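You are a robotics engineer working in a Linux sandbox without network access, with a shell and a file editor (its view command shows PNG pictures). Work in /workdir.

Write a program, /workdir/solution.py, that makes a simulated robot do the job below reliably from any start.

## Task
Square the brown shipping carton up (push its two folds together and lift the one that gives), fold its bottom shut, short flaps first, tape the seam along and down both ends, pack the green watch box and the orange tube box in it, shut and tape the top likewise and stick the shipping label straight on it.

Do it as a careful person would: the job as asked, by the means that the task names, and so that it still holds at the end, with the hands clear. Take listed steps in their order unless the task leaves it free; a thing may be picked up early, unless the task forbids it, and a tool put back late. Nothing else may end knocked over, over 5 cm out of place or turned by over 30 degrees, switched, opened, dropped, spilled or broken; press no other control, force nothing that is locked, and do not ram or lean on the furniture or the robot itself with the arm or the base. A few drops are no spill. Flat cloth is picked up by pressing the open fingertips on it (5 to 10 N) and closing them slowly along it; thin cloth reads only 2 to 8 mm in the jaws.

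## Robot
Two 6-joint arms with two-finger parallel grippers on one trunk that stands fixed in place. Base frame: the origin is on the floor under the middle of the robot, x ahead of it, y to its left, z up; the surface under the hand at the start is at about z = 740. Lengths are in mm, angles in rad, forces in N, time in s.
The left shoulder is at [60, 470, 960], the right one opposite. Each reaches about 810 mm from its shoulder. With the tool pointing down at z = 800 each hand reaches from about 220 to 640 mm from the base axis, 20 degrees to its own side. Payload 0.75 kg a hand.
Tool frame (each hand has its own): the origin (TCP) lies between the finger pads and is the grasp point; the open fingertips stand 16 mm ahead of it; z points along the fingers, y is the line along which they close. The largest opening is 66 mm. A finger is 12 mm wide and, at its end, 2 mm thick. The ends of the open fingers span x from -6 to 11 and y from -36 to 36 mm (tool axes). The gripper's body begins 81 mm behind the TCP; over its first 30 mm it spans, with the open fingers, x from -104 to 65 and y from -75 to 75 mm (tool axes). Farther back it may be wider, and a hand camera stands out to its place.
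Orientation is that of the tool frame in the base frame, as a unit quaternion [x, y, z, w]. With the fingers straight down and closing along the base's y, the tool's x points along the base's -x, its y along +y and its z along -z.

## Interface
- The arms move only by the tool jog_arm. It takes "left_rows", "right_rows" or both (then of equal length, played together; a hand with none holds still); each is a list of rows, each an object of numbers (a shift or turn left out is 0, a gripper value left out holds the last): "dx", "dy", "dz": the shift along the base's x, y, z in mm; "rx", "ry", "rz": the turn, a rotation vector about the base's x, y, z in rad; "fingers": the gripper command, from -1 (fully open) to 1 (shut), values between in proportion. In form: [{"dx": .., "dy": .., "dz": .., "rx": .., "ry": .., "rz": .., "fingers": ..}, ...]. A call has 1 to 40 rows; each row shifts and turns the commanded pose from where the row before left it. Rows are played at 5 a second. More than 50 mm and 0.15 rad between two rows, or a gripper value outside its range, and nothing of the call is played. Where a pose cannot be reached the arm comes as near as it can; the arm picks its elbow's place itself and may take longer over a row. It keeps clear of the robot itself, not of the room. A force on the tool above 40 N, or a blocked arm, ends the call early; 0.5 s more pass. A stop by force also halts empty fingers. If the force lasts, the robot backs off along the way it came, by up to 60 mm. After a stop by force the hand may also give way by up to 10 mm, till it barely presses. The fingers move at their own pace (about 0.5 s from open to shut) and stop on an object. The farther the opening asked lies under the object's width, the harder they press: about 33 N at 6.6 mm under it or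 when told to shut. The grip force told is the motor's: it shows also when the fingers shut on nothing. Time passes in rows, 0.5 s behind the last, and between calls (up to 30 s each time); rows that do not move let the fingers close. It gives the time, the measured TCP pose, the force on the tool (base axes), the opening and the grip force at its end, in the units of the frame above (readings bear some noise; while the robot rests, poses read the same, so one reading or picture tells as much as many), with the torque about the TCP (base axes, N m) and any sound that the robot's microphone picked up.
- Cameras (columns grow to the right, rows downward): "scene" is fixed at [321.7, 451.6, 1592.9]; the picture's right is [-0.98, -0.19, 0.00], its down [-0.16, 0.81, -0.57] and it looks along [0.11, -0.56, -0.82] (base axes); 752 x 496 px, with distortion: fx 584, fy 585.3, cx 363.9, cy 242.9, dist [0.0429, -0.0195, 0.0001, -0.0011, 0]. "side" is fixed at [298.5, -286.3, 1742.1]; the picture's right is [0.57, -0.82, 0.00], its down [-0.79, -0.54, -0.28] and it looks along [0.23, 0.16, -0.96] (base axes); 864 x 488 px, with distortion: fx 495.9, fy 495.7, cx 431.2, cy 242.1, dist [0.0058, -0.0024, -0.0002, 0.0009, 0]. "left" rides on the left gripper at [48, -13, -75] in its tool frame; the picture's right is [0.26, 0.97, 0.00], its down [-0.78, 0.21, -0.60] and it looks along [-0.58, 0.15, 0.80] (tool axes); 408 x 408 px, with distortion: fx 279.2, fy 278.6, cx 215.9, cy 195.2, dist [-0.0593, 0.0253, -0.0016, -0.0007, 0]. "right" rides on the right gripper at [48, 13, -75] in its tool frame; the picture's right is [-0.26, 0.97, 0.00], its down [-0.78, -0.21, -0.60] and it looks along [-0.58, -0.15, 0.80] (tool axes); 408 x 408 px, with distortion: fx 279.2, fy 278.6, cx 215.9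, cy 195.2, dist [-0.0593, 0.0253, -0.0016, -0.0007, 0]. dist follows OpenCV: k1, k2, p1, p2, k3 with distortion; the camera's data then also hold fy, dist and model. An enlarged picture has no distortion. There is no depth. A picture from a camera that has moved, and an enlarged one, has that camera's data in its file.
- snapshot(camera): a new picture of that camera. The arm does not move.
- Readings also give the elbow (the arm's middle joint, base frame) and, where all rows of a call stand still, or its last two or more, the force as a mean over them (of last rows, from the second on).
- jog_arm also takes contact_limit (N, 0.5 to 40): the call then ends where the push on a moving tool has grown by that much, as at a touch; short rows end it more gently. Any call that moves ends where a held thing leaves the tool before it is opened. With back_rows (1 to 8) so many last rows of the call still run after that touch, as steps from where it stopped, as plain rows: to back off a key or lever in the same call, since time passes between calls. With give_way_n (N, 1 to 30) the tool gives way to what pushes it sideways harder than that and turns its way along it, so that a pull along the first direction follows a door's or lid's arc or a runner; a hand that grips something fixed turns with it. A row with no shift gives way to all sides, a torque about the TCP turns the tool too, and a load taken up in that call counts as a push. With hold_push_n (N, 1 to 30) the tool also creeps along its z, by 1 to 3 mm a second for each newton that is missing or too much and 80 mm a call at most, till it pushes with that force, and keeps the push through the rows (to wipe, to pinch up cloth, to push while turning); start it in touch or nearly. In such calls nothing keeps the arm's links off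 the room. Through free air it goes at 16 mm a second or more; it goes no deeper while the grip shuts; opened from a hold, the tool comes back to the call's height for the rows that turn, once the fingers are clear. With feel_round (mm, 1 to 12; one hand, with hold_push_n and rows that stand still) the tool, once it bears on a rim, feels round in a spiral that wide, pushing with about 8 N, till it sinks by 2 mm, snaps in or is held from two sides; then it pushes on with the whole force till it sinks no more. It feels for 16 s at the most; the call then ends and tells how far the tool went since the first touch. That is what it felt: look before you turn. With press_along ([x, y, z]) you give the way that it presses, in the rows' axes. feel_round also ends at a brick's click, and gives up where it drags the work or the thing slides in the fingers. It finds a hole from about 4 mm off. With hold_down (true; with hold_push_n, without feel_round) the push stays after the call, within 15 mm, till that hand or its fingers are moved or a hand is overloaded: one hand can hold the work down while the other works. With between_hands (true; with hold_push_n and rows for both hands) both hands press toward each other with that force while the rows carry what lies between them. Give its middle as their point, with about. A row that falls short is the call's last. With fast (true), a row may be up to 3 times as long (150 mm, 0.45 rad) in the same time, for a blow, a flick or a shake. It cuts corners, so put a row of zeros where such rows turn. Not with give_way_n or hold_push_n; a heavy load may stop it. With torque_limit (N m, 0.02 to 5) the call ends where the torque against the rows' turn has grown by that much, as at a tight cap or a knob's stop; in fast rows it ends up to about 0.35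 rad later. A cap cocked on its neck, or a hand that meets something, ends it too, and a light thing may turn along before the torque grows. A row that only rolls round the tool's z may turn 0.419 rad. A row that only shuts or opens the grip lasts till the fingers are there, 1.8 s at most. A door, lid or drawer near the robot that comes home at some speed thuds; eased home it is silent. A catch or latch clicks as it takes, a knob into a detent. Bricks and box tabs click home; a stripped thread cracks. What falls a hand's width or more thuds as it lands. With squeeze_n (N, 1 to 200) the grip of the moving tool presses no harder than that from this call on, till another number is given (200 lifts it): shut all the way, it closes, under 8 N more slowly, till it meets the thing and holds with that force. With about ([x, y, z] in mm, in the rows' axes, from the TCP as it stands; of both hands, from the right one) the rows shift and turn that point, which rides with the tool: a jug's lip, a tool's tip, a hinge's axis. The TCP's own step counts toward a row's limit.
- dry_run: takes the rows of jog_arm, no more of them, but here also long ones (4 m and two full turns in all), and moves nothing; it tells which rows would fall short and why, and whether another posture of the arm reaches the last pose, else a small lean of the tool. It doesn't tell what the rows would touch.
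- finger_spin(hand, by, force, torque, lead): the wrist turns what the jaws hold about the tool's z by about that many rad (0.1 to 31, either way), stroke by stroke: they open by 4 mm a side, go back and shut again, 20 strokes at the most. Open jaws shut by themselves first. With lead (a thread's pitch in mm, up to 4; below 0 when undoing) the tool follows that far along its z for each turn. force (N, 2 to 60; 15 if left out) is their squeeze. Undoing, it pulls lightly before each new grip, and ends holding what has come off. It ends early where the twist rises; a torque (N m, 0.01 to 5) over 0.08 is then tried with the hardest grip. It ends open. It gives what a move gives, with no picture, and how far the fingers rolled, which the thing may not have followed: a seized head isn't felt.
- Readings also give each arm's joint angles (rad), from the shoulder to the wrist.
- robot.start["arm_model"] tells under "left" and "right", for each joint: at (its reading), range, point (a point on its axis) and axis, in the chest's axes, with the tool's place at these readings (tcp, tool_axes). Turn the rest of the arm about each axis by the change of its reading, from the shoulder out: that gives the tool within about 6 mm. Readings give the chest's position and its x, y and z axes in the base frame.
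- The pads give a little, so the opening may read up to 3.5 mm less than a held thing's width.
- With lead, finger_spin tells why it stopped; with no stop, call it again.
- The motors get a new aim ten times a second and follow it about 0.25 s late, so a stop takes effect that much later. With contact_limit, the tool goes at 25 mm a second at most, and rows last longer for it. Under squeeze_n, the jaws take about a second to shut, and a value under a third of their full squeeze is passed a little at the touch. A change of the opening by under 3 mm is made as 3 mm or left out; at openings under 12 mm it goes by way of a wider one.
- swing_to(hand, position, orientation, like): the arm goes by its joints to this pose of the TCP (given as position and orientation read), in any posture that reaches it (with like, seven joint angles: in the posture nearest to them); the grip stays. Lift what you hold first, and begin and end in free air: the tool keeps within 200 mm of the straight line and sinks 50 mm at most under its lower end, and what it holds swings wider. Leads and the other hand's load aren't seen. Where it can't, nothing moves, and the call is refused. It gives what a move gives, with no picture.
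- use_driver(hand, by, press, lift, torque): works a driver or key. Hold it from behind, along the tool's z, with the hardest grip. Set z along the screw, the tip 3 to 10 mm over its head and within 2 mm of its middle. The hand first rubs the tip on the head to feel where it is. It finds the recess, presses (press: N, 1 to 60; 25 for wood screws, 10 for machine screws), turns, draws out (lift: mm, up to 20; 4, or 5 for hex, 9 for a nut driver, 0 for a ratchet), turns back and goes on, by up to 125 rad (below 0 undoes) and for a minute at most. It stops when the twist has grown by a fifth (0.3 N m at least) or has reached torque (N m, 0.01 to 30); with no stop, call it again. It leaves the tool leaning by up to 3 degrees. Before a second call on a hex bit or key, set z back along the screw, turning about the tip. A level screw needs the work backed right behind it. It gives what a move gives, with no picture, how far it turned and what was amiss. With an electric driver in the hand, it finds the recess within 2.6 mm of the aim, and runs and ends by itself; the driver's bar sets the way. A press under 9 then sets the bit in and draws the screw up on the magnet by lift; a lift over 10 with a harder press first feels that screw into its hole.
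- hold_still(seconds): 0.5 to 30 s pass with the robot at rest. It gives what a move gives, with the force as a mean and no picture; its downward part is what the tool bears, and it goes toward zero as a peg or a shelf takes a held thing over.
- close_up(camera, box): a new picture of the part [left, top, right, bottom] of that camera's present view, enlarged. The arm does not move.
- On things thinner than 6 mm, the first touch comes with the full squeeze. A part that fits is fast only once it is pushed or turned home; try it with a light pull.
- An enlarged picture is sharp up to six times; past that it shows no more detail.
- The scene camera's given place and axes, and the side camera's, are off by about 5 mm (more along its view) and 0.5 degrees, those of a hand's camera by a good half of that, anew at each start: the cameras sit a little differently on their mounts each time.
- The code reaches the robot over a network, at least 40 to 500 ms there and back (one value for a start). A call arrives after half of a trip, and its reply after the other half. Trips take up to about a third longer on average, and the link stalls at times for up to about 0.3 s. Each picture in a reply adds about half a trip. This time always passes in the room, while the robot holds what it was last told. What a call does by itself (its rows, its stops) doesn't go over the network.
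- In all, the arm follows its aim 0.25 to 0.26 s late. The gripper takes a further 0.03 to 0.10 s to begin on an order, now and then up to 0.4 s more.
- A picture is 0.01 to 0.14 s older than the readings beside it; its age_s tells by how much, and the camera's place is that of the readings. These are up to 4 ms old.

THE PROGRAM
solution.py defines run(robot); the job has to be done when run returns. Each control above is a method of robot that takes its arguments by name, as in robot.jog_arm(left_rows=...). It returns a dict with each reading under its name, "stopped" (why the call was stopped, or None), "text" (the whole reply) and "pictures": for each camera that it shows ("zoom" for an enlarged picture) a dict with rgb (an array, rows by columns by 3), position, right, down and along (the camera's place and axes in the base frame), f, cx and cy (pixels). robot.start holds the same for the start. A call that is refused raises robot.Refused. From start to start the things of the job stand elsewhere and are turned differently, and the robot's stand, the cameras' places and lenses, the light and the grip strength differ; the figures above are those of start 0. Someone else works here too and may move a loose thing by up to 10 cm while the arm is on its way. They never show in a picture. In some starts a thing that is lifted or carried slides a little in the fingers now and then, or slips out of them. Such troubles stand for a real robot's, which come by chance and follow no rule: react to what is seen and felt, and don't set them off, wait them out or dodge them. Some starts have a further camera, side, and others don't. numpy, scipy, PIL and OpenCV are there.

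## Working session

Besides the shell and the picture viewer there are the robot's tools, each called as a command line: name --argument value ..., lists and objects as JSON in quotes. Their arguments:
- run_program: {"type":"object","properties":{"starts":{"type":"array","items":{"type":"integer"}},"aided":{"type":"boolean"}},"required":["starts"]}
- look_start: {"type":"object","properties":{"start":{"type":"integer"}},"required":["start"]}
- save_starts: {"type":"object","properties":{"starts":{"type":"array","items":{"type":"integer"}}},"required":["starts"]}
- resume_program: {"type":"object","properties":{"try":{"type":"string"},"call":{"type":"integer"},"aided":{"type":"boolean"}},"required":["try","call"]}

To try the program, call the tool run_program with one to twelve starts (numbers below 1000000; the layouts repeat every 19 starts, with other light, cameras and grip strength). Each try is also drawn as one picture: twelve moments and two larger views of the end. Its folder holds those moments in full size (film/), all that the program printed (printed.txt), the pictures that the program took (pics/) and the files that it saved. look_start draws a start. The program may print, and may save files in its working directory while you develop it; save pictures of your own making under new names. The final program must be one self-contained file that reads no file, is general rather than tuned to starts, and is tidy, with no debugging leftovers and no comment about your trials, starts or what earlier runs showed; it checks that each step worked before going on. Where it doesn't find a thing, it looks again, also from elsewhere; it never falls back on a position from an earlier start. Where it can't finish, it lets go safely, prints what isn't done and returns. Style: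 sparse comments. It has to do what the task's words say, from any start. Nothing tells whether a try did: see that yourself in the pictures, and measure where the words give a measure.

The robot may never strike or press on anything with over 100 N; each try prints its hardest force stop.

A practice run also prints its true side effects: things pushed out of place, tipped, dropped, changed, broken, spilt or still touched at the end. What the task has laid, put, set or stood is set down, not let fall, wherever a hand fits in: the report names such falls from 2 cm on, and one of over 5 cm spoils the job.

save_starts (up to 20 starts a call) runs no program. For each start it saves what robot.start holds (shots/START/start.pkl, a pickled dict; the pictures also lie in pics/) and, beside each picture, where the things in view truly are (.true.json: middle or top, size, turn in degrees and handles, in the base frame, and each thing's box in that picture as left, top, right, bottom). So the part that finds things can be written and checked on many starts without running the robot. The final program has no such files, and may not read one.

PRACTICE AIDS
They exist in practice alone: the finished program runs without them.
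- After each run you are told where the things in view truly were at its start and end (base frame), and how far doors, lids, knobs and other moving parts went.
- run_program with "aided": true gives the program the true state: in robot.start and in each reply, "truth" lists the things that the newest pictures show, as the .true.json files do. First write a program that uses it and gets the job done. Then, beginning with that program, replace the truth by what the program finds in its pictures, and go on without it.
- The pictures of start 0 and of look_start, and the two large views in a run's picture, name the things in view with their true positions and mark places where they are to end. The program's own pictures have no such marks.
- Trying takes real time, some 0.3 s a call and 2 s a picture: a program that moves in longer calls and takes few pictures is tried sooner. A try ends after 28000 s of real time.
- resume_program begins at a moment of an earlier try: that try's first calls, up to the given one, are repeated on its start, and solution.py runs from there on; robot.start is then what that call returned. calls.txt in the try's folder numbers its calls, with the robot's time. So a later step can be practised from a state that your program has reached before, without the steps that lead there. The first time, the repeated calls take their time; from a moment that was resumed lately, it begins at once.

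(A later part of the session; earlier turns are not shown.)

```bash
cd /workdir && cat src/60_square.py
```

```text
PINCH_AT, PINCH_DEPTH = 25.0, 40.0


def on_raised_flap(pose, x, r, angle):
    return on_table(pose, np.stack(np.broadcast_arrays(x, -53 - r * math.cos(rad(angle)), 10.5 + r * math.sin(rad(angle))), -1))


class Squaring(Surveying):
    def flat_gap(self, poses):
        things = np.concatenate([s for name, s in self.things.items() if name not in ('flat', 'table')] + [TRUNK])
        flats = np.concatenate([block(on_table(pose, 15 * Z), rot_z(pose[2]), (SPAN, 258, 30)) for pose in poses])
        return min(gaps(flats, things).min(), min(pose[0] for pose in poses) - self.edge - 90)

    def drag(self, goal):
        """Open fingertips carry the flat carton along; rubbing round in small circles lets it turn with them."""
        rig, right, pose = self.rig, self.right, self.poses['flat']
        turn, right.tip = wrap(goal[2] - pose[2]), TIP

        def path(via, end, turn, ts):
            return np.column_stack([np.interp(ts, (0, 0.25, 0.75, 1), c) for c in zip(pose[:2], via, via, end)] + [pose[2] + turn * ts])

        via = (pose + goal)[:2] / 2
        ts = np.linspace(0.12, 0.88, 4 + int(abs(turn) / 0.25))
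        via = via + max(grid((-90, 90), (-90, 90), 0, 15)[:, :2], key=lambda d: min(30, self.flat_gap(path(via + d, goal[:2], turn, ts))) - 0.1 * norm(d))
        end, turn = (goal[:2], 1.1 * turn) if abs(turn) < 1.1 else (via, math.copysign(1, turn))
        loops = math.ceil(abs(turn) / 0.3 - 0.2)
        ts = np.linspace(0, 1, 10 * loops + 11)
        circles = np.array([rot_z(2 * math.pi * (loops + 1) * t)[:, 0] for t in ts]) * np.interp(ts, (0, 0.15, 0.9, 1), (0, 22, 22, 0))[:, None] * (loops > 0)
        poses = path(via, end, turn, ts)

        def rub(x, heading):
            way = [with_point(TIP, on_table(p, vec(x, 0, 12)) + c, fork(rot_z(p[2] + rad(heading))[:, 0], 90)) for p, c in zip(poses, circles)]
            return [(way[0][0] + 70 * Z, way[0][1])] + way

        _, way, q = self.choose(right, rub, [(x, h) for x in (0, 40, -40) for h in (90, 0, 180, 270)], self.around(right, ('flat', 'table')), opening=66, enough=12)
        self.travel(right, q, OPEN)
        self.still_there('flat')
        rig.move({right: [(way[1][0] + 8 * Z, None)]})
        rig.settle(right)
        rig.move({right: way[1:2]}, loads={right: -10 * Z}, rest=2)
        rig.move({right: way[2:]}, step=16)
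        rig.move({right: [(right.pose[0] + 5 * Z, None)]}, loads={right: 0 * Z}, step=2)
        self.leave(right, 80 * Z)
        self.lay('flat', poses[-1])
        self.find('flat', right, 1, 430)

    def raising(self, pose, pick):
        """The ways to hold the flat carton down, to lever its flap up and to pinch that."""
        left, right = self.left, self.right
        ex, ey = rot_z(pose[2])[:, :2].T

        def hold(x, pitch, turn):
            return [with_point(vec(6, 0, 16), on_table(pose, vec(x, -20, z)), fork(rot_z(turn) @ ex, pitch)) for z in (60, 10)]

        def lever(pitch):
            return [with_point(vec(0, -33, 16), on_table(pose, vec(48, y, z)), chisel(ey, pitch)) for y, z in ((-138, 60), (-138, 4.5), (-50, 75))]

        yield pick(right, lever, [(48,), (52,)], self.around(right, ('flat', 'table', 'arm')), opening=66, skip=FINGERS, enough=12)
        yield pick(left, hold, [(x, p, t) for x in (-95, -135) for t in (0.2, 0.4, 0, 0.55) for p in (46, 52)], self.around(left, ('flat', 'arm')), opening=66, skip=FINGERS, enough=12)

    def bring_flat(self):
        """Slides the flat carton to where both hands can work on it."""
        def room(pose, need):
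            least = self.flat_gap([pose]) + 5
            for plan in self.raising(pose, self.best) if least > need else ():
                least = min(least, plan[0])
                if least <= need:
                    break
            return least

        for _ in range(9):
            pose = self.poses['flat']
            if room(pose, 4) > 4:
                return
            places = corners(range(425, 501, 15), range(-320, -100, 15), np.radians([-105, -98, -91, -84]))
            best = 0, None
            for place in sorted(places, key=lambda p: norm(p[:2] - pose[:2]) + 100 * abs(wrap(p[2] - pose[2]))):
                least = 99
                for d in ((0, 0, 0), (-8, 0, 0.05), (8, -8, -0.05), (0, 8, 0.05)):
                    least = min(least, room(place + d, best[0] + 0.5)) if least > best[0] + 0.5 else 0
                best = max(best, (least, place), key=lambda b: b[0] - 0.5 * (b[1] is place))
                if best[0] > 7:
                    break
            self.planned(best)
            if best[1] is None:
                break
            self.drag(best[1])
        raise Trouble('the flat carton could not be brought within reach')

    def planned(self, what):
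        pass

    def raise_flap(self):
        """The left hand holds the flat carton down while the right levers the upper long flap up."""
        rig, left, right, pose = self.rig, self.left, self.right, self.poses['flat']
        ex, ey = rot_z(pose[2])[:, :2].T
        left.tip, right.tip = vec(6, 0, 16), vec(0, -33, 16)

        def W(*P):
            return on_table(pose, vec(*P))

        (_, way, q), (_, held, q_held) = self.raising(pose, self.choose)
        self.travel(right, q, OPEN)
        self.travel(left, q_held, OPEN)
        self.still_there('flat')
        R = way[0][1]
        rig.move({left: [(held[1][0] + 10 * Z, None)], right: [way[1]]})
        rig.settle(left, right)
        rig.move({left: [held[1]], right: [with_point(right.tip, W(48, -137, 4.5), R)]}, loads={left: -22 * Z})
        rig.move({right: [with_point(right.tip, W(48, -123, 4.5), R)]}, step=5)
        for a in (6, 14, 24, 36, 48, 60, 72, 84, 90):
            c, s = math.cos(rad(a)), math.sin(rad(a))
            edge, n = W(48, -53 - FLAP * c, 8.7 + FLAP * s), ey * s + Z * c
            push = min(9, max(right.more(n) @ n, min(1, a / 22) * 6)) * n
            steady = left.more([X, Y], 10) - (push - right.load) * (0.5, 0.5, 0)
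            rig.move({right: [with_point(right.tip, edge + R[:, 2] * (8 + a / 12), R)], left: [(None, None)]}, loads={right: push, left: steady}, step=6)
        rig.move({right: [with_point(right.tip, W(48, y, z), R) for y, z in ((-90, 58), (-130, 75))], left: [(None, None)]},
                 loads={right: 0 * Z, left: -15 * Z}, step=12)
        rig.move({left: [(left.pose[0] + 4 * Z, None), held[0], (held[0][0] + 70 * Z - 70 * ex, None)]}, loads={left: 0 * Z})
        self.park(left)

    def see_raised_flap(self):
        pose, scores = self.find('flat', self.right, 1, 400), {}
        for angle in range(0, 80, 2):
            rim = on_raised_flap(pose, np.array([-27, -27, 177, 177]), np.array([25, FLAP, FLAP, 25]), angle)
            E = lines(zip(rim, rim[1:]))
            scores[angle] = sum(((clear - 0.1) * free).mean() for clear, free in (view.contrast(E[:, :3], E[:, 3:]) for view in self.seen))
        return pose, max(scores, key=scores.get)

    def pinch_flap(self, pose, angle):
        rig, right, self.spring = self.rig, self.right, angle
        right.tip = np.zeros(3)
        before, at = (on_raised_flap(pose, PINCH_AT, r, angle) for r in (101, PINCH_DEPTH))

        def carry(flip, steeper):
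            R = chisel(rot_z(pose[2])[:, 1], max(42, angle) + steeper, flip)
            return [(before, R), (at, R), (at + 130 * Z, R)] + self.righting(flip)

        (self.flip, _), _, q = self.choose(right, carry, [(f, s) for s in (0, 7) for f in (1, -1)], self.around(right, ('flat', 'table', 'arm')), -8,
                                           opening=40, skip=FINGERS, enough=4)
        self.travel(right, q, -0.2)
        self.still_there('flat')
        rig.settle(right)
        rig.go(right, at, step=10)
        rig.go(right, grip=SHUT, rest=4)
        self.note('pinched')
        if right.opening < 1:
            raise Trouble('the flap was missed')
        right.take(solids())

    def standing(self):
        x, y, yaw = self.place
        return Carton(vec(x, y, TABLE + FLAP + HEIGHT), rot_z(yaw), 0, (0, 0, 0, -self.spring))

    def righting(self, flip):
        """The hand's poses from holding the carton aloft, its walls hanging, to holding it upright over its place."""
        self.flip = flip
        p0, p1 = vec(370, -110, 1050), self.pinch_pose(self.standing(), self.spring)[0] * (1, 1, 0) + 1050 * Z
        return [(p0 + t * (p1 - p0) + math.sin(math.pi * t) * vec(-35, -35, 35), rot_z(t * (self.place[2] - math.pi / 2)) @ rot_y(t * rad(168 - 2 * self.spring)) @ chisel(X, self.spring, flip))
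                for t in np.linspace(0, 1, 6)]

    def pinched(self, pose, angle, skew):
        """The carton as it hangs from its right long flap, bent outward by angle."""
        model = Carton(np.zeros(3), np.eye(3), skew, (0, 0, 0, -angle))
        p, R = self.pinch_pose(model, angle)
        turn = pose[1] @ R.T
        return model.but(p=pose[0] - turn @ p, R=turn)

    def pinch_pose(self, carton, angle):
        P, normal = carton.on_flap(RIGHT, -angle, PINCH_DEPTH, SHORT / 2 - PINCH_AT, CARD / 2)
        return P, frame(carton.on_flap(RIGHT, -angle, 0, 0, 0)[0] - carton.on_flap(RIGHT, -angle, 1, 0, 0)[0], self.flip * normal)

    def open_walls(self):
        """The carton hangs from its flap; the left hand pushes the short wall round and past square."""
        rig, left, right = self.rig, self.left, self.right
        self.things.pop('flat', None)
        self.poses.pop('flat', None)
        aloft = self.righting(self.flip)[0]
        rig.move({right: [(right.goal[0] + 130 * Z, None), aloft]}, step=20)
        rig.settle(right)
        hanging = self.pinched(right.pose, self.spring - 14, 0)
        ex, ey, ez = hanging.R.T
        fold = hanging.at(LONG / 2, -SHORT / 2, -14)
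        self.carton = self.pinched(right.pose, self.spring - 14, 60)
        left.tip = TIP
        bend = 152

        def at(angle, off=0.0, turn=0.0, flip=1):
            c, s = math.cos(rad(angle)), math.sin(rad(angle))
            normal = s * ex - c * ey
            return with_point(TIP, fold + 105 * (c * ex + s * ey) + (7 + off) * normal, fork(rot_z(turn) @ -Y, 58 - 0.44 * angle, flip)), normal

        def push(turn, flip):
            return [at(20, 50, turn, flip)[0]] + [at(a, 0, turn, flip)[0] for a in (20, 55, 90, bend)]

        option, _, q = self.choose(left, push, [(t, f) for f in (1, -1) for t in (0, 0.25, -0.2)], self.around(left, ('carton',)), opening=0)
        self.travel(left, q, SHUT)
        angles = np.linspace(20, bend, 10)
        rig.move({left: [at(a, 0, *option)[0] for a in angles]}, loads={left: [-at(a)[1] * (0.5 + a / 55) for a in angles]}, step=12, rest=2)
        self.note('bent')
        rig.move({left: [at(a, 0, *option)[0] for a in (130, 110, 90)] + [at(85, 50, *option)[0]]}, loads={left: 0 * Z}, step=15)
        self.note('released')
        self.carton = self.pinched(right.pose, self.spring - 14, 0)
        self.park(left)

    def stand_up(self):
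        rig, right = self.rig, self.right
        self.carton, standing = None, self.standing()
        p, R = self.pinch_pose(standing, self.spring + 12)
        rig.move({right: self.righting(self.flip)[1:]}, turn=0.12)
        rig.settle(right)
        self.note('upright')
        rig.move({right: [(p + 45 * Z, R)]})
        rig.move({right: [(p + 15 * Z, R), self.pinch_pose(standing, self.spring)]}, loads={right: [0 * Z, -5 * Z]}, step=8, turn=0.05, rest=2)
        self.note('down')
        right.let_go()
        rig.move({right: [(right.pose[0], None)]}, loads={right: 0 * Z}, rest=1)
        rig.go(right, grip=-0.2, rest=3)
        rig.shift(right, -75 * right.goal[1][:, 2], step=20)
        self.carton = standing.but(R=rot_z(standing.yaw + 0.08), skew=8)

    def shift_carton(self, place):
        """Takes the standing carton by its right long flap and slides it to place."""
        rig, right, box = self.rig, self.right, self.carton
        right.tip = np.zeros(3)
        goal = box.moved(place)

        def slide(x, flip):
            def pose(carton, r):
                P, normal = carton.on_flap(RIGHT, box.upper[RIGHT], r, x, CARD / 2)
                return P, frame(carton.on_flap(RIGHT, box.upper[RIGHT], r - 1, x, CARD / 2)[0] - P, flip * normal)
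            return [pose(box, 108), pose(box, 48), pose(goal, 48), pose(goal, 108)]

        _, way, q = self.choose(right, slide, [(x, f) for x in (0, -30, 30) for f in (1, -1)], self.around(right, ('carton',)), opening=40)
        self.travel(right, q, -0.2)
        self.carton_still_there()
        rig.move({right: way[1:2]}, step=15)
        rig.go(right, grip=SHUT, rest=4)
        rig.move({right: [(way[2][0] + 2 * Z, way[2][1])]}, step=10, turn=0.07)
        rig.settle(right, within=2)
        rig.go(right, grip=-0.2, rest=3)
        rig.move({right: way[3:]}, step=20)
        self.carton = goal

    def clasp(self, way_for, across):
        """Both hands press their open fingertips on the long walls, lift the carton, carry it along their ways and set it down."""
        rig, left, right = self.rig, self.left, self.right
        ways = {}
        for arm in (left, right):
            arm.tip = TIP
            _, ways[arm], q = self.choose(arm, way_for, [(arm.side,)], self.around(arm, ('carton', 'bulk', 'arm')), opening=66)
            self.travel(arm, q, OPEN)
        if self.carton:
            self.carton_still_there()
        rig.settle(left, right)

        def part(i, j, squeeze, **options):
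            rig.move({arm: way[i:j] for arm, way in ways.items()}, loads={left: -squeeze * across, right: squeeze * across}, **options)

        part(1, 2, 0, step=8)
        part(1, 2, 10, rest=3)
        self.note('squeezed')
        part(2, -2, 10, step=12)
        self.note('over')
        part(-2, -1, 10, step=5, rest=2)
        self.note('down')
        part(-2, -1, 0, rest=3)
        part(-1, None, 0, step=10)

    def carry_carton(self, place):
        box, goal = self.carton, self.carton.moved(place)

        def carry(side):
            return [with_point(TIP, at.at(0, side * (SHORT / 2 + CARD + off), up - 22), fork(-side * at.R[:, 1], 12))
                    for at, up, off in ((box, 0, 32), (box, 0, 1), (box, 8, 1), (goal, 8, 1), (goal, 0, 1), (goal, 0, 32))]

        self.clasp(carry, box.R[:, 1])
        self.carton = goal
        self.park(self.left)

    def bring_carton(self, place, within=8):
        for _ in range(2):
            shut = self.carton.upper[RIGHT] > 30
            if norm((self.carton.pose - place) * (1, 1, 70)) < within + 15 * shut:
                break
            (self.carry_carton if shut else self.shift_carton)(place)
            self.see_carton(self.right)
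            within *= 2

    def choose_place(self):
        """Where the carton is to stand: in reach of both hands and clear of the other things."""
        things, x = np.concatenate([s for name, s in self.things.items() if name not in ('table', 'flat')]), max(self.edge + 114, 370)
        y = max(range(-95, -186, -5), key=lambda y: min(35, gaps(block(vec(x, y, TABLE + 50), np.eye(3), (217, 157, 90)), things)[0]))
        self.place = vec(x, y, 0)

    def square(self):
        if self.carton is None:
            self.choose_place()
            pose, angle = self.see_raised_flap()
            for _ in range(2):
                if angle < 33:
                    self.bring_flat()
                    self.raise_flap()
                    pose, angle = self.see_raised_flap()
            if angle < 27:
                raise Trouble('the flap did not come up')
            self.pinch_flap(pose, angle)
            self.open_walls()
            self.stand_up()
        self.see_carton(self.right)
```

```bash
cd /workdir && cat src/65_shut.py src/25_things.py; cat dev/xjob.py; cat dev/exp_normal.py; cat dev/mk.sh
```

```text
ACROSS, ASIDE = (-8, -22), (8, 50)  # where the left fingertip holds the shut flaps, before and after the first tape is on


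class Shutting(Squaring):
    def crease(self, bend, sides):
        """Bends flaps in or out; sides: arm -> side. The back of a finger bears on the flap's edge, so the push is nearly upright."""
        rig, box = self.rig, self.carton
        sense, slope, beyond, ways = np.sign(bend), 15, 24, {}
        angles = np.r_[np.linspace(0, sense * min(abs(bend), 90 - slope), 7), np.linspace(90, bend, 4) if bend > 90 else []]
        for arm, side in sides.items():
            _, along, out, _ = box.hinge(side)

            def fold(lean, flip, aside):
                way, R0 = [], rot(rad(lean) * pointing(sense * out, slope - 90)) @ chisel(sense * out, WEDGE + slope, flip)
                R1 = rot(rad(0.7 * lean) * out) @ chisel(out, 90, flip)
                ahead = R0 @ vec(0, flip * math.sin(rad(WEDGE)), math.cos(rad(WEDGE))) * beyond
                for a in sense * np.maximum(sense * angles, sense * box.upper[side]):
                    past = max(0, a - 90 + slope)
                    edge = box.on_flap(side, a, FLAP, aside, CARD * (sense > 0))[0]
                    way.append(with_point(vec(0, -2 * flip, 16), edge + rot(-rad(past) * along) @ ahead, rot(past / 50 * unrot(R1 @ R0.T)) @ R0))
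                return [(way[0][0] + 20 * Z, R0)] + way

            sign = -1 if side == NEAR else 1
            options = [(sign * l, f, sign * y) for l in (0, 15, 30, -15) for y in (0, -12, 12, -24) for f in (1, -1)]
            others = np.delete(box.panels(), [side, 4 + side], 0)
            _, ways[arm], q = self.choose(arm, fold, options, self.around(arm, ('carton',), [others]), -4, opening=0)
            arm.tip = TIP
            self.travel(arm, q, SHUT)
        self.carton_still_there()
        rig.settle(*sides)
        rig.move({arm: way[1:2] for arm, way in ways.items()}, step=7)
        for i, a in enumerate(angles):
            rig.move({arm: [way[1 + i]] for arm, way in ways.items()}, loads=dict.fromkeys(sides, -np.interp(abs(a), (22, 50), (22, 4)) * Z), step=5, rest=2 * (i == 0))
            self.note('fold %d' % a)
        rig.move({arm: way[-2:-5:-1] for arm, way in ways.items()}, loads=dict.fromkeys(sides, 0 * Z), step=12)
        for arm, side in sides.items():
            self.leave(arm, 30 * Z, 70 * Z)
            box.upper[side] = 0.55 * (bend - 11 * sense)
        box.skew *= 0.4
        self.note('creased')

    def nip(self, side):
        """Squeezes a folded short flap against its wall."""
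        rig, right, box = self.rig, self.right, self.carton
        hinge, along, out, _ = box.hinge(side)
        right.tip = TIP

        def straddle(lean, flip, aside):
            R = rot(rad(lean) * out) @ frame(-Z, flip * out)
            return [with_point(TIP, hinge + aside * along + x * out + z * Z, R) for x, z in ((-20, 55), (-22, -34), (-3, -34))]

        sign = 1 if side == FAR else -1
        options = [(sign * l, f, sign * y) for l in (18, 26, 10, 0) for y in (0, -12, 12) for f in (1, -1)]
        others = np.delete(box.panels(), [side, 4 + side], 0)
        option, way, q = self.choose(right, straddle, options, self.around(right, ('carton',), [others]), -4, opening=[65, 65, 14])
        self.travel(right, q, OPEN)
        self.carton_still_there()
        rig.settle(right)
        rig.move({right: way[1:2]}, loads={right: -3 * Z}, step=10)
        self.note('astride')
        if right.point[2] > box.p[2] - 20:
            raise Trouble('a finger landed on the wall')
        for t in (0.33, 0.66, 1):
            rig.move({right: [(way[1][0] + t * (way[2][0] - way[1][0]), None)]}, {right: 1 - (65 - 53 * t) / 33}, step=4, squeeze_n=14, rest=2)
            self.note('nip %.1f' % t)
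        rig.move({right: way[1:2]}, {right: OPEN}, {right: 0 * Z}, step=8, squeeze_n=200)
        rig.move({right: way[:1]}, step=15)
        box.upper[side] = 92
        self.note('nipped')

    def fold_long_flaps(self):
        """The hands push the long flaps against each other, so that the carton stays put."""
        rig, left, right, box = self.rig, self.left, self.right, self.carton
        sides, r = {left: LEFT, right: RIGHT}, 54
        start = box.upper[[LEFT, RIGHT]]
        even = max(45, start.max())
        bends = np.linspace(0, even - start.min(), 9)
        angles = np.vstack([np.minimum(start + bends[:, None], even), np.linspace((even, even), (90, 90), 5)[1:]]).T
        ways, loads = {}, {}
        for (arm, side), turning in zip(sides.items(), angles):
            sign = 1 if arm is left else -1

            def push(heading, flip):
                way = [with_point(TIP, box.on_flap(side, a, r, 8 if arm is left else 22, CARD + off)[0],
                                  chisel(box.heading(-sign * (90 - heading)), np.clip(a + 48, 8, 35 if arm is left else 42), flip))
                       for a, off in [(turning[0], 22)] + [(a, 1) for a in turning]]
                return way + [self.pressing(x, y, up, 35, heading, flip) for x, y in (ACROSS, ASIDE) for up in (0, 20) if arm is left]

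            option, ways[arm], q = self.choose(arm, push, [(h, f) for h in ((12, 25, 0) if arm is left else (0, -12, 12)) for f in (1, -1)],
                                               self.around(arm, ('carton', 'arm')), opening=0)
            loads[arm] = [-box.on_flap(side, a, 0)[1] * min(260, 20 + 7 * (a - turning[0])) / r for a in turning]
            arm.tip = TIP
            self.travel(arm, q, SHUT)
            if arm is left:
                self.holding = option
        self.carton_still_there()
        rig.settle(left, right)
        for i in range(len(angles[0])):
            rig.move({arm: [way[1 + i]] for arm, way in ways.items()}, loads={arm: f[i] for arm, f in loads.items()}, step=8)
            self.note('fold %d %d' % tuple(angles[:, i]))
        rig.move({left: [(None, None)], right: [(None, None)]}, loads={left: -6 * Z, right: -10 * Z}, rest=2)
        box.upper[:] = 90
        self.note('folded')
        if max(left.point[2], right.point[2]) > box.p[2] + 22:
            raise Trouble('the long flaps did not go down')

    def pressing(self, x, y, up, pitch, heading, flip):
        return with_point(TIP, self.carton.at(x, y, CARD + 2 + up), chisel(self.carton.heading(heading - 90), pitch, flip))

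    def hold_seam(self):
        """The back of the left finger slides across the seam and holds both flaps."""
        way = [self.pressing(ACROSS[0], y, up, pitch, *self.holding) for y, up, pitch in ((15, 4, 28), (ACROSS[1], 4, 28), (ACROSS[1], 0, 35))]
        self.rig.move({self.left: way}, loads={self.left: [-5 * Z, -5 * Z, -14 * Z]}, step=6, rest=2)
        self.note('palm')
        if self.left.opening > 0.8:
            raise Trouble('a finger caught in the seam')
        self.leave(self.right, 20 * Z, 60 * Z - 60 * self.carton.R[:, 1])
        self.see_carton(self.right)
        if self.carton.upper.min() < 72:
            raise Trouble('the flaps are not shut')

    def fold_short_flap(self, side):
        """Bent far enough, the flap stays lying flat."""
        right = self.right
        if self.carton.upper[side] < 48:
            self.bring_carton(self.place, 20)
            self.crease(125, {right: side})
            self.see_carton(right)
        if 40 < self.carton.upper[side] < 82:
            self.nip(side)
            self.see_carton(right)
        if self.carton.upper[side] < 76:
            raise Trouble('a short flap does not lie flat')

    def splay(self):
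        """Both long flaps at once, so that the carton does not tip."""
        if self.carton.upper[[LEFT, RIGHT]].max() > -22:
            self.crease(-80, {self.left: LEFT, self.right: RIGHT})
            self.park(self.left)
            self.see_carton(self.right)
        if self.carton.upper[[LEFT, RIGHT]].max() > -18:
            raise Trouble('the long flaps do not stay apart')


LONG, SHORT, HEIGHT, FLAP, CARD = 210.0, 150.0, 106.0, 76.0, 3.5
SPAN = LONG + SHORT
FAR, LEFT, NEAR, RIGHT = range(4)


class Carton:
    """The opened carton. Its frame lies in the middle of the upper rim, x along the seam. Flap angles: 0 straight, 90 shut."""

    def __init__(self, p, R, skew=0.0, upper=(0, 0, 0, 0), lower=(0, 0, 0, 0)):
        self.p, self.R, self.skew = np.array(p, float), R, skew
        self.upper, self.lower = np.array(upper, float), np.array(lower, float)

    def but(self, **changes):
        return Carton(**{**self.__dict__, **changes})

    @property
    def yaw(self):
        return math.atan2(self.R[1, 0], self.R[0, 0])

    @property
    def pose(self):
        return vec(*self.p[:2], self.yaw)

    def moved(self, pose):
        return self.but(p=vec(*pose[:2], self.p[2]), R=rot_z(pose[2]))

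    def solid(self):
        return block(self.at(0, 0, 2 - HEIGHT / 2), self.R, (LONG + 12, SHORT + 12, HEIGHT + 14))

    def at(self, *P):
        return self.p + self.R @ vec(*P)

    def heading(self, degrees):
        return self.R @ rot_z(rad(degrees))[:, 0]

    def hinge(self, side):
        """The middle of a wall's upper crease, its direction, the wall's outward normal and half its length."""
        across = self.heading(90 - self.skew)
        arms = [self.R[:, 0] * LONG / 2, across * SHORT / 2, -self.R[:, 0] * LONG / 2, -across * SHORT / 2]
        along = unit(arms[(side + 1) % 4])
        return self.p + arms[side] - self.R[:, 2] * 4 * (side % 2 == 0), along, np.cross(along, self.R[:, 2]), norm(arms[(side + 1) % 4])

    def on_flap(self, side, angle, r, aside=0.0, off=CARD):
        """The point r from the crease and off from the inner face, and the flap's outward normal."""
        p, along, out, _ = self.hinge(side)
        c, s = math.cos(rad(angle)), math.sin(rad(angle))
        normal = c * out + s * self.R[:, 2]
        return p + r * (c * self.R[:, 2] - s * out) + aside * along + off * normal, normal

    def panels(self):
        """Solids for the four walls, the upper flaps and the lower flaps."""
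        walls, flaps, up = [], [[], []], self.R[:, 2]
        for side in range(4):
            p, along, out, half = self.hinge(side)
            tall = HEIGHT - 8 * (side % 2 == 0)
            walls.append(block(p + (CARD * out - tall * up) / 2, frame(up, out), (2 * half, CARD, tall)))
            for end, angle, crease, way in ((0, self.upper[side], p, up), (1, self.lower[side], p - tall * up, -up)):
                c, s = math.cos(rad(angle)), math.sin(rad(angle))
                d, normal = c * way - s * out, c * out + s * way
                flaps[end].append(block(crease + (FLAP * d + CARD * normal) / 2, frame(d, normal), (2 * half - 7, CARD, FLAP)))
        return np.concatenate(walls + flaps[0] + flaps[1])


# The tape gun in its own frame: lying on its side, x from the handle to the roller, z up.
ROLLER, ROLLER_RADIUS = vec(141.5, -50.5, 0), 12.0
GUN = solids(corners((-153, -27), (-30, -6), (-18, 18)), corners((-20, 90), (-47, 63), (-29, 29)), corners((90, 153), (-62, -20), (-29, 27)))

GOODS = {'green': vec(90, 55, 42), 'orange': vec(105, 38, 38)}
LABEL, FEEDER, BOARD = vec(114, 76), vec(118, 120, 75), vec(190, 160, 9)


def leaflet_solids(half=210):
    return solids(*[corners((x, 97), (-half, half), (0, z)) for x, z in ((-96, 50), (-63, 120), (-17, 190), (30, 265))])


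class Counting:
    def __init__(self, robot, n=0):
        self.robot, self.n, self.start, self.Refused = robot, n, robot.start, robot.Refused

    def __getattr__(self, name):
        f = getattr(self.robot, name)
        def call(**k):
            self.n += 1
            return f(**k)
        return call


def tblock(t, grow=0):
    return block(vec(*t['centre']), rot_z(rad(t['yaw'])), vec(*t['size']) + grow)


class Truthful:
    def note(self, tag=''):
        c = self.true_carton(False)
        loc = (lambda a: (a.point - c.p) @ c.R) if c else (lambda a: a.point)
        if SIM: return
        print('%-10s t=%.0f' % (tag, self.rig.last['time_s']), *[v for a in (self.left, self.right) if not c or norm(loc(a)) < 330 for v in (a.name[0].upper(), np.round(loc(a)).astype(int), np.round(a.force).astype(int))], 'op %.1f %.1f' % (self.left.opening, self.right.opening),
              *((np.round(c.p).astype(int), 'yaw %.0f tilt %.0f skew %.0f' % (np.degrees(np.arctan2(c.R[1, 0], c.R[0, 0])), np.degrees(np.arccos(c.R[2, 2])), c.skew), np.round(np.nan_to_num(c.upper, nan=999)).astype(int), np.round(np.nan_to_num(c.lower, nan=999)).astype(int)) if c else (angs(), [TR['carton'].get(k) for k in ('centre', 'yaw', 'tilt')])))
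        if tag in ('gripped', 'lifted', 'low', 'set', 'packed') and c:
            print('      ', *[v for n in ('green watch box', 'orange tube box') if n in TR for v in (n[:5], np.round((vec(*TR[n]['centre']) - c.p) @ c.R), TR[n]['yaw'], TR[n]['tilt'])], 'op', self.left.opening, self.rig.last['left_grip_force'])
        if tag in getattr(self, 'labels', ()):
            arm = self.left
            self.rig.zoom('scene', self.carton.at(0, 30, 20), 130)
            t = TR.get('shipping label'); print('      label', t and {k: t[k] for k in ('centre', 'yaw', 'tilt', 'size', 'foot_top_z') if k in t}, t and c and np.round((vec(*t['centre']) - c.p) @ c.R), arm.opening)
        if tag in getattr(self, 'shots', ()):
            self.rig.look('scene')
        if tag in getattr(self, 'zooms', ()):
            for n in self.rig.fixed: self.rig.zoom(n, self.carton.p, 190)
        if self.right.weight[0] and 'handles' in TR.get('red tape gun', {}) and c:
            p, R = self.right.pose; G = R @ GUN_HOLD.T; t = TR['red tape gun']; c0 = vec(*t['centre'])
            turn = np.cross(unit(G @ vec(-93.4, -17, 0)), unit(vec(*t['handles'][0]) - c0)); roller = c0 + rot(turn) @ G @ ROLLER
            print('      roller', np.round((roller - c.p) @ c.R).astype(int), 'off in gun', np.round((roller - p - G @ (ROLLER - GUN_GRIP)) @ G).astype(int), 'turn', np.round(np.degrees(turn @ G), 1), 'T', np.round(self.rig.last['right_torque'], 1))

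    def chosen(self, arm, way_for, best):
        print('  choose', arm.name, getattr(way_for, 'func', way_for).__name__, 'room %.1f' % best[0], tuple(getattr(o, '__name__', o) for o in best[1]), best[3])
        if best[0] < 8:
            things, how = self.asked; q = best[3]; T = things(*best[1]) if callable(things) else things
            for i, pose in enumerate(best[2]):
                q, room = arm.solve(*pose, q); parts = arm_solids(arm, q, np.broadcast_to(how.get('opening'), len(best[2]))[i]); k = how.get('skip', 0)
                g = gaps(parts[k:], T); h = gaps(parts[:-2], TRUNK) - 10; j = gaps(T, parts[k:]).argmin()
                if min(g.min(), h.min(), 150 * room, 150 * (abs(q[4]) - 0.25)) < best[0] + 4 or room < 0:
                    print('     pose', i, pose[0], 'q', q, 'room %.2f' % room, 'part', g.argmin() + k, 'gap %.1f' % g.min(), 'to', T[j, :8].mean(0), 'trunk', h.argmin(), '%.1f' % h.min())

    def choose(self, arm, way_for, options, things, least=2, **how):
        self.asked = things, how
        return super().choose(arm, way_for, options, things, least, **how)

    def true_carton(self, look=True):
        if SIM: return self.carton
        if look:
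            self.rig.look('scene')
        t = lambda n, k: vec(*TR['carton ' + n][k])
        try:
            f, b = vec(*TR['carton']['centre']), t('back wall', 'centre')
            down = unit(t('left wall', 'axis')); ex = unit(t('left wall', 'pivot') - t('back wall', 'pivot'))
        except KeyError:
            return None
        a = lambda n: TR.get('carton ' + n + ' flap', {}).get('now', np.nan)
        bottom, top = ([a(w + ' ' + e) for w in ('left', 'front', 'right', 'back')] for e in ('bottom', 'top'))
        if abs(down[2]) < 0.7: return None
        R = frame(down, np.cross(down, ex)); skew = 90 - ang('left wall')
        if down[2] < 0:
            R = R * (-1, 1, -1); skew = -skew
            bottom, top = [[v[2], v[1], v[0], v[3]] for v in (top, bottom)]
        return Carton((f + b) / 2 + 53 * R[:, 2], R, skew, bottom, top)

    def dump(self, tag, views, **more):
        self.dumps = getattr(self, 'dumps', 0) + 1
        if not SIM: pickle.dump(dict(views=pack_views(views), TR=TR, things=self.things, poses=self.poses, **more), open('d%03d_%s.pkl' % (self.dumps, tag), 'wb'))

    def matched(self, name, views, pose, clear, shown, like):
        t = true_pose(name); sym = 180 if name in GOODS else 360
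        print('  match %-7s' % name, np.round(pose[:2]).astype(int), '%4.0f' % np.degrees(pose[2]), 'views %d clear %.2f shown %.1f like %.2f' % (len(views), clear, shown, like),
              '' if t is None else 'err %s %.0f' % (np.round(pose[:2] - t[:2]).astype(int), (np.degrees(pose[2] - t[2]) + sym / 2) % sym - sym / 2))
        self.dump(name, views, pose=pose)

    def adjust(self, pose, sights):
        pose, mis = super().adjust(pose, sights)
        print('  calib', [n[0] for n, _, _ in sights], np.round(mis, 1).tolist())
        if 'carton left wall' in TR or 'carton' in TR:
            GAUGE[:] = np.zeros(3), 0.0
            TR.update({n: gauged(t) for n, t in RAW.items()}); t = true_flat()
            GAUGE[1] = wrap(pose[2] - t[2]); GAUGE[0] = np.r_[pose[:2] - rot_z(GAUGE[1])[:2, :2] @ t[:2], 0]
            TR.update({n: gauged(t) for n, t in RAW.items()})
            print('  gauge', pose[:2] - t[:2], np.degrees(GAUGE[1]).round(2))
        return pose, mis

    def see_raised_flap(self):
        if SIM:
            self.n_flap = getattr(self, 'n_flap', -44) + 44; return self.poses['flat'], self.n_flap
        pose, a = super().see_raised_flap()
        print('  flap', a, 'true', -TR.get('carton back bottom flap', {}).get('now', 0))
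        self.dump('flap', self.seen, pose=pose)
        return pose, a

    def recover(self, why):
        print('TROUBLE', why); self.note('trouble')
        if SIM: raise why
        return super().recover(why)

    def planned(self, what):
        print('  planned', what)

    def survey(self):
        if not SIM:
            super().survey(); print('  edge', self.edge); return
        self.edge = LAYOUT['edge']; self.floors = dict(green=9, orange=9)
        self.things = {'table': solids(corners((180, 1100), (-900, 900), (300, TABLE)))}
        for n, p in LAYOUT['poses'].items(): self.lay(n, p)
        self.park(self.left); self.park(self.right)

    def still_there(self, name, within=9):
        return self.poses[name] if SIM else super().still_there(name, within)

    def find(self, name, arm, first=0, distance=340):
        if not SIM: return super().find(name, arm, first, distance)
        self.lay(name, self.poses[name])
        if first: self.watch(arm, self.things[name][:, :8].reshape(-1, 3), distance)
        return self.poses[name]

    def carton_still_there(self):
        if not SIM: super().carton_still_there()

    def label_askew(self):
        return 0 if SIM else super().label_askew()

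    def begin_tape(self):
        if SIM: self.rig.sounds = type('L', (list,), dict(clear=lambda s: None))(['rip'])
        r = super().begin_tape()
        if not r: print('  TAPE not begun')
        return r

    def finish_tape(self):
        return super().finish_tape() or SIM

    def see_inside(self, name):
        if SIM: return vec(0, -12, 0)
        spot = super().see_inside(name); print('  inside', name, spot); return spot

    def see_carton(self, arm, bends=True):
        if SIM: return self.watch(arm, self.carton_points(), 400)
        prior, ok = self.carton, True
        try:
            super().see_carton(arm, bends)
        except Trouble:
            if not (CRUTCH and self.true_carton(False)): raise
            ok = False
        c = self.true_carton(False)
        if c:
            c.upper = np.where(np.isnan(c.upper), self.carton.upper, c.upper)
            if not ok or norm((c.pose - self.carton.pose) * (1, 1, 100)) > 7 or abs(c.upper - self.carton.upper).max() > 14 or abs(c.skew - self.carton.skew) > 5:
                print('  VISION FAIL')
                if CRUTCH: self.carton = prior.moved(c.pose).but(skew=c.skew, upper=c.upper)
        self.note('seen')

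    def fitted(self, box, clear, shown, arm):
        c = self.true_carton(False)
        print('  fit%s views %d clear %.2f shown %.1f' % (' ' if arm else '?', len(self.seen), clear, shown),
              *(('err', np.round(box.p - c.p).astype(int), '%.0f skew %.0f' % (np.degrees(wrap(box.yaw - c.yaw)), box.skew - c.skew), np.round(np.nan_to_num(box.upper - c.upper)).astype(int)) if c else (box.pose, box.skew, box.upper)))
        self.dump('carton', self.seen, prior=self.carton.__dict__, true=c and c.__dict__, arm=bool(arm))

    def taped(self, *what):
        print('  TAPE', what)


CRUTCH = False
SIM = NO_SIDE = False


def freeze(v):
    if isinstance(v, Carton): return ('Carton', v.__dict__)
    if isinstance(v, Camera): return ('Camera', {k: x for k, x in v.__dict__.items() if k not in ('rgb', 'given')}, v.rgb.shape)
    if isinstance(v, Arm): return ('Arm', v.name)
    if isinstance(v, tuple) and v and isinstance(v[0], Arm): return None
    return v


def thaw(v, rig):
    if isinstance(v, tuple) and v and isinstance(v[0], str):
        if v[0] == 'Carton': return Carton(**v[1])
        if v[0] == 'Arm': return rig.arms[v[1]]
        if v[0] == 'Camera':
            cam = Camera.__new__(Camera); cam.__dict__.update(v[1]); cam.rgb = np.zeros(v[2], np.uint8); return cam
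    return v


def xrun(robot, cls, stages, state=None):
    """Runs the stages, with a checkpoint after each."""
    if NO_SIDE and 'side' in robot.start.get('pictures', {}): del robot.start['pictures']['side']
    robot = Counting(robot)
    job = cls(robot); rig = job.rig; JOBS.append(job)
    done = []
    if state:
        d = pickle.loads(zlib.decompress(state))
        robot.n, done = d['n'], d['done']
        RAW.update(d['RAW']); GAUGE[:] = d['GAUGE']; TR.update({n: gauged(t) for n, t in RAW.items()})
        for h, a in rig.arms.items():
            a.__dict__.update({k: thaw(v, rig) for k, v in d['arms'][h].items()}); a.read(robot.start) if not SIM else None
        rig.fixed_err = d['fixed_err']; rig.fixed = {n: thaw(c, rig) for n, c in d['fixed'].items()}
        for k, v in d['job'].items(): setattr(job, k, thaw(v, rig))
        if SIM:
            for a in rig.arms.values(): robot.robot.sync(a)
    rig.heard(robot.start)
    for i, (name, step) in enumerate(job.steps()[:stages]):
        if i < len(done): continue
        print('==', i, name, 't=%.0f' % rig.last['time_s'], 'calls', robot.n, 'cpu %.0f' % time.process_time())
        try:
            job.persist(step)
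        except Trouble as e:
            print('GAVE UP', e); job.note('trouble')
            if SIM: raise
            return job
        done.append(name)
        plain = {k: freeze(v) for k, v in job.__dict__.items() if k not in ('rig', 'left', 'right', 'shots', 'asked', 'seen')}
        d = dict(n=robot.n, done=done, RAW=RAW, GAUGE=GAUGE, arms={h: {k: freeze(v) for k, v in a.__dict__.items()} for h, a in rig.arms.items()}, fixed_err=rig.fixed_err, job=plain,
                 fixed={n: freeze(c) for n, c in rig.fixed.items()})
        open('ck%02d.pkl' % i, 'wb').write(zlib.compress(pickle.dumps(d)))
    print('== end t=%.0f' % rig.last['time_s'], 'calls', robot.n, 'cpu %.0f' % time.process_time())
    return job
class Dev(Truthful, Job):
    labels = ('laying',)


def run(robot):
    xrun(robot, Dev, 99, STATE)
#!/bin/bash
# mk.sh [run-dir-prefix stage]   (embeds the checkpoint after that stage)
cd /workdir; cat src/[0-8]*.py dev/xlib.py dev/xjob.py > solution.py
python3 - "$@" >> solution.py <<'P'
import sys,glob,pickle,zlib
a=sys.argv[1:]
if len(a)>1:
    d=sorted(glob.glob('/workdir/runs/%s'%a[0]) or glob.glob('/workdir/runs/%s*'%a[0]))[-1]; b=open(d+'/ck%02d.pkl'%int(a[1]),'rb').read()
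    print('STATE =',repr(b)); s=pickle.loads(zlib.decompress(b)); sys.stderr.write('resume %s call %d after %s\n'%(d.split('/')[-1],s['n'],s['done'][-1]))
else: print('STATE = None')
P
cat dev/exp.py >> solution.py; python3 -m py_compile solution.py
```

```bash
cd /workdir && ls runs/061_start55 | head -80 | tr '\n' ' '; ls runs/061_start55/film runs/061_start55/pics | tr '\n' ' '; grep -n -E "aside|taped|gun down|TAPE|TROUBLE|seen|palm|^==" runs/061_start55/log.txt | cut -c1-220 | head -40; cat dev/lg; cat dev/short.py
```

```text
calls.txt ck00.pkl ck01.pkl ck02.pkl ck03.pkl d001_flat.pkl d002_leaflet.pkl d003_flat.pkl d004_flat.pkl d005_gun.pkl d006_label.pkl d007_green.pkl d008_orange.pkl d009_board.pkl d010_leaflet.pkl d011_flat.pkl d012_flap.pkl d013_flat.pkl d014_flat.pkl d015_flat.pkl d016_flat.pkl d017_flat.pkl d018_flat.pkl d019_flap.pkl d020_flat.pkl d021_carton.pkl d022_carton.pkl d023_carton.pkl d024_carton.pkl d025_carton.pkl d026_carton.pkl d027_carton.pkl d028_carton.pkl d029_carton.pkl d030_carton.pkl d031_carton.pkl d032_carton.pkl d033_carton.pkl d034_carton.pkl d035_carton.pkl d036_gun.pkl d037_gun.pkl d038_carton.pkl d039_carton.pkl d040_carton.pkl d041_carton.pkl d042_carton.pkl d043_carton.pkl d044_carton.pkl d045_carton.pkl d046_carton.pkl d047_carton.pkl d048_carton.pkl d049_carton.pkl d050_carton.pkl d051_carton.pkl d052_carton.pkl d053_carton.pkl d054_carton.pkl d055_carton.pkl d056_carton.pkl d057_carton.pkl film film.png log.txt pics printed.txt solution.py runs/061_start55/film: 00_0s.png 01_29s.png 02_62s.png 03_99s.png 04_128s.png 05_152s.png 06_195s.png 07_246s.png 08_308s.png 09_412s.png 10_513s.png 11_634s.png  runs/061_start55/pics: 000_left.json 000_left.png 000_right.json 000_right.png 000_scene.json 000_scene.png 000_side.json 000_side.png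 003_scene.json 003_scene.png 004_side.json 004_side.png 005_zoom.json 005_zoom.png 006_zoom.json 006_zoom.png 010_left.json 010_left.png 012_left.json 012_left.png 015_left.json 015_left.png 017_left.json 017_left.png 020_left.json 020_left.png 022_left.json 022_left.png 026_right.json 026_right.png 029_right.json 029_right.png 031_right.json 031_right.png 034_right.json 034_right.png 036_right.json 036_right.png 039_right.json 039_right.png 041_scene.json 041_scene.png 042_side.json 042_side.png 043_zoom.json 043_zoom.png 044_zoom.json 044_zoom.png 048_left.json 048_left.png 051_left.json 051_left.png 053_left.json 053_left.png 056_left.json 056_left.png 059_left.json 059_left.png 061_left.json 061_left.png 065_right.json 065_right.png 068_right.json 068_right.png 071_right.json 071_right.png 073_right.json 073_right.png 076_right.json 076_right.png 078_right.json 078_right.png 081_scene.json 081_scene.png 082_side.json 082_side.png 083_zoom.json 083_zoom.png 084_zoom.json 084_zoom.png 085_right.json 085_right.png 087_zoom.json 087_zoom.png 088_zoom.json 088_zoom.png 089_left.json 089_left.png 090_scene.json 090_scene.png 091_side.json 091_side.png 093_zoom.json 093_zoom.png 094_zoom.json 094_zoom.png 095_right.json 095_right.png 097_zoom.json 097_zoom.png 098_zoom.json 098_zoom.png 110_zoom.json 110_zoom.png 111_zoom.json 111_zoom.png 112_right.json 112_right.png 115_zoom.json 115_zoom.png 116_zoom.json 116_zoom.png 124_zoom.json 124_zoom.png 125_zoom.json 125_zoom.png 126_right.json 126_right.png 131_zoom.json 131_zoom.png 132_zoom.json 132_zoom.png 133_left.json 133_left.png 134_right.json 134_right.png 155_zoom.json 155_zoom.png 156_zoom.json 156_zoom.png 157_right.json 157_right.png 159_zoom.json 159_zoom.png 160_zoom.json 160_zoom.png 161_right.json 161_right.png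 184_zoom.json 184_zoom.png 185_zoom.json 185_zoom.png 186_right.json 186_right.png 189_zoom.json 189_zoom.png 190_zoom.json 190_zoom.png 208_zoom.json 208_zoom.png 209_zoom.json 209_zoom.png 210_right.json 210_right.png 212_zoom.json 212_zoom.png 213_zoom.json 213_zoom.png 214_right.json 214_right.png 226_zoom.json 226_zoom.png 227_zoom.json 227_zoom.png 228_right.json 228_right.png 231_zoom.json 231_zoom.png 232_zoom.json 232_zoom.png 233_right.json 233_right.png 240_zoom.json 240_zoom.png 241_zoom.json 241_zoom.png 242_right.json 242_right.png 244_zoom.json 244_zoom.png 245_zoom.json 245_zoom.png 265_zoom.json 265_zoom.png 266_zoom.json 266_zoom.png 267_right.json 267_right.png 269_zoom.json 269_zoom.png 270_zoom.json 270_zoom.png 271_right.json 271_right.png 280_zoom.json 280_zoom.png 281_zoom.json 281_zoom.png 282_right.json 282_right.png 285_zoom.json 285_zoom.png 286_zoom.json 286_zoom.png 300_zoom.json 300_zoom.png 301_zoom.json 301_zoom.png 302_right.json 302_right.png 306_zoom.json 306_zoom.png 307_zoom.json 307_zoom.png 329_zoom.json 329_zoom.png 330_zoom.json 330_zoom.png 331_right.json 331_right.png 333_zoom.json 333_zoom.png 334_zoom.json 334_zoom.png 335_left.json 335_left.png 336_right.json 336_right.png 340_zoom.json 340_zoom.png 341_zoom.json 341_zoom.png 342_left.json 342_left.png 343_right.json 343_right.png 404_zoom.json 404_zoom.png 405_zoom.json 405_zoom.png 406_right.json 406_right.png 408_zoom.json 408_zoom.png 409_zoom.json 409_zoom.png 410_right.json 410_right.png 412_zoom.json 412_zoom.png 413_zoom.json 413_zoom.png 414_right.json 414_right.png 416_zoom.json 416_zoom.png 417_zoom.json 417_zoom.png 418_right.json 418_right.png 420_zoom.json 420_zoom.png 421_zoom.json 421_zoom.png 422_right.json 422_right.png 426_zoom.json 426_zoom.png 427_zoom.json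 427_zoom.png 428_right.json 428_right.png 430_zoom.json 430_zoom.png 431_zoom.json 431_zoom.png 432_right.json 432_right.png 434_zoom.json 434_zoom.png 435_zoom.json 435_zoom.png 436_right.json 436_right.png 438_zoom.json 438_zoom.png 439_zoom.json 439_zoom.png 440_right.json 440_right.png 442_zoom.json 442_zoom.png 443_zoom.json 443_zoom.png 444_right.json 444_right.png 1:== 0 find the things t=0 calls 0 cpu 0
18:== 1 square the carton t=147 calls 76 cpu 17
43:seen       t=285 R [-188 -145  229] [2 0 2] op 0.0 65.7 [423 -95 922] yaw -1 tilt 0 skew 8 [  0   0   0 -35] [0 1 0 0]
44:== 2 fold the far short flap of the bottom t=285 calls 159 cpu 23
61:seen       t=316 R [-125  -72  212] [1 3 1] op 0.0 66.0 [428 -92 922] yaw -3 tilt 0 skew 3 [ 67  -1   0 -35] [0 1 0 0]
72:seen       t=340 R [  54 -156  228] [ 1  0 -2] op 0.0 66.0 [430 -97 922] yaw -1 tilt 0 skew 3 [124  -1   0 -35] [0 1 0 1]
73:== 3 fold the near short flap of the bottom t=340 calls 198 cpu 29
77:seen       t=358 op 0.0 65.7 [408 -96 922] yaw -1 tilt 0 skew 3 [104  -1   0 -36] [0 1 0 1]
93:seen       t=387 R [  -7 -120  196] [ 0 -1 -1] op 0.0 65.7 [407 -96 922] yaw -1 tilt 0 skew 3 [ 91  -1  64 -36] [0 1 0 1]
103:seen       t=406 R [-146 -113  171] [2 2 0] op 0.0 66.0 [399 -96 922] yaw -1 tilt 0 skew 3 [ 91  -1  93 -35] [0 1 0 1]
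104:== 4 fold the long flaps of the bottom and tape them t=406 calls 249 cpu 37
116:seen       t=430 R [-122 -123  208] [2 1 1] op 0.0 65.7 [ 398 -101  922] yaw -1 tilt 0 skew 3 [ 91  20  87 -35] [ 0 -1  0  2]
134:palm       t=459 L [ -4 -15   3] [-2  6 12] R [ 21 -22   3] [ 0 -3 12] op 0.0 0.0 [ 400 -106  922] yaw 3 tilt 0 skew 0 [93 88 93 91] [0 0 0 2]
136:seen       t=463 L [ -4 -15   3] [ 0  3 12] R [ -81 -152  226] [ 0  0 -3] op 0.0 65.7 [ 400 -106  922] yaw 3 tilt 0 skew 0 [94 88 94 91] [0 0 0 2]
167:aside      t=517 L [ 8 49  4] [ 2  0 19] R [63 -3 14] [3 2 4] op 0.0 21.8 [ 400 -107  922] yaw 3 tilt 0 skew 0 [94 90 94 91] [ 0 -1  0  2]
208:taped      t=543 L [ 8 49  3] [ 0  0 19] R [-148    3   45] [ 0  0 -8] op 0.0 26.4 [ 400 -107  922] yaw 3 tilt 0 skew 0 [93 90 93 90] [ 0 -1  0  2]
210:gun down   t=553 L [ 8 49  3] [ 3  1 18] op 0.0 21.8 [ 400 -107  922] yaw 3 tilt 0 skew 0 [92 90 92 90] [0 0 0 2]
221:TROUBLE the carton is not to be seen standing
233:GAVE UP the carton is not to be seen standing
#!/bin/bash
# lg [run prefix] [grep pattern]
r=${1:-$(ls /workdir/runs | tail -1 | cut -c1-3)}
for d in $(ls -dv /workdir/runs/${r}*); do echo "#### $(basename $d)"; grep -E "${2:-.}" $d/log.txt; grep -A12 Traceback $d/printed.txt | tail -8; done
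import glob,re,sys
# short.py RUN [from-regex]: compact log with the gun's state
for d in sorted(glob.glob('/workdir/runs/%s*'%(sys.argv[1] or sorted(glob.glob('/workdir/runs/*'))[-1].split('/')[-1][:3]))):
    L=open(d+'/log.txt').read().split('\n'); print('##',d.split('/')[-1]); snd=''
    for a,b in zip(L,L[1:]):
        if a.startswith('  NOTE heard'): snd+=''.join({'rip':'*','snap':'S','thud':'THUD'}[w] for w in re.findall('rip|snap|thud',a))
        if re.search('TROUBLE|GAVE|TAPE|stopped|^==',a): print(a[:130])
        if a.startswith('  match gun'): m=a[14:29]
        if 'off in gun' in b:
            g=lambda k,s=b:' '.join(re.search(k+r' \[(.*?)\]',s)[1].split())
            R=re.search(r' R \[(.*?)\]',a)
            if len(sys.argv)<3 or re.search(sys.argv[2],a): print('%-4s %-11s R[%s] true[%s] turn[%s] T[%s] op %s'%(snd,a.split(' t=')[0].strip(),' '.join(R[1].split()) if R else m,g('roller'),g('turn'),g('T'),re.search(r'op \S+ (\S+)',a)[1])); snd=''
```

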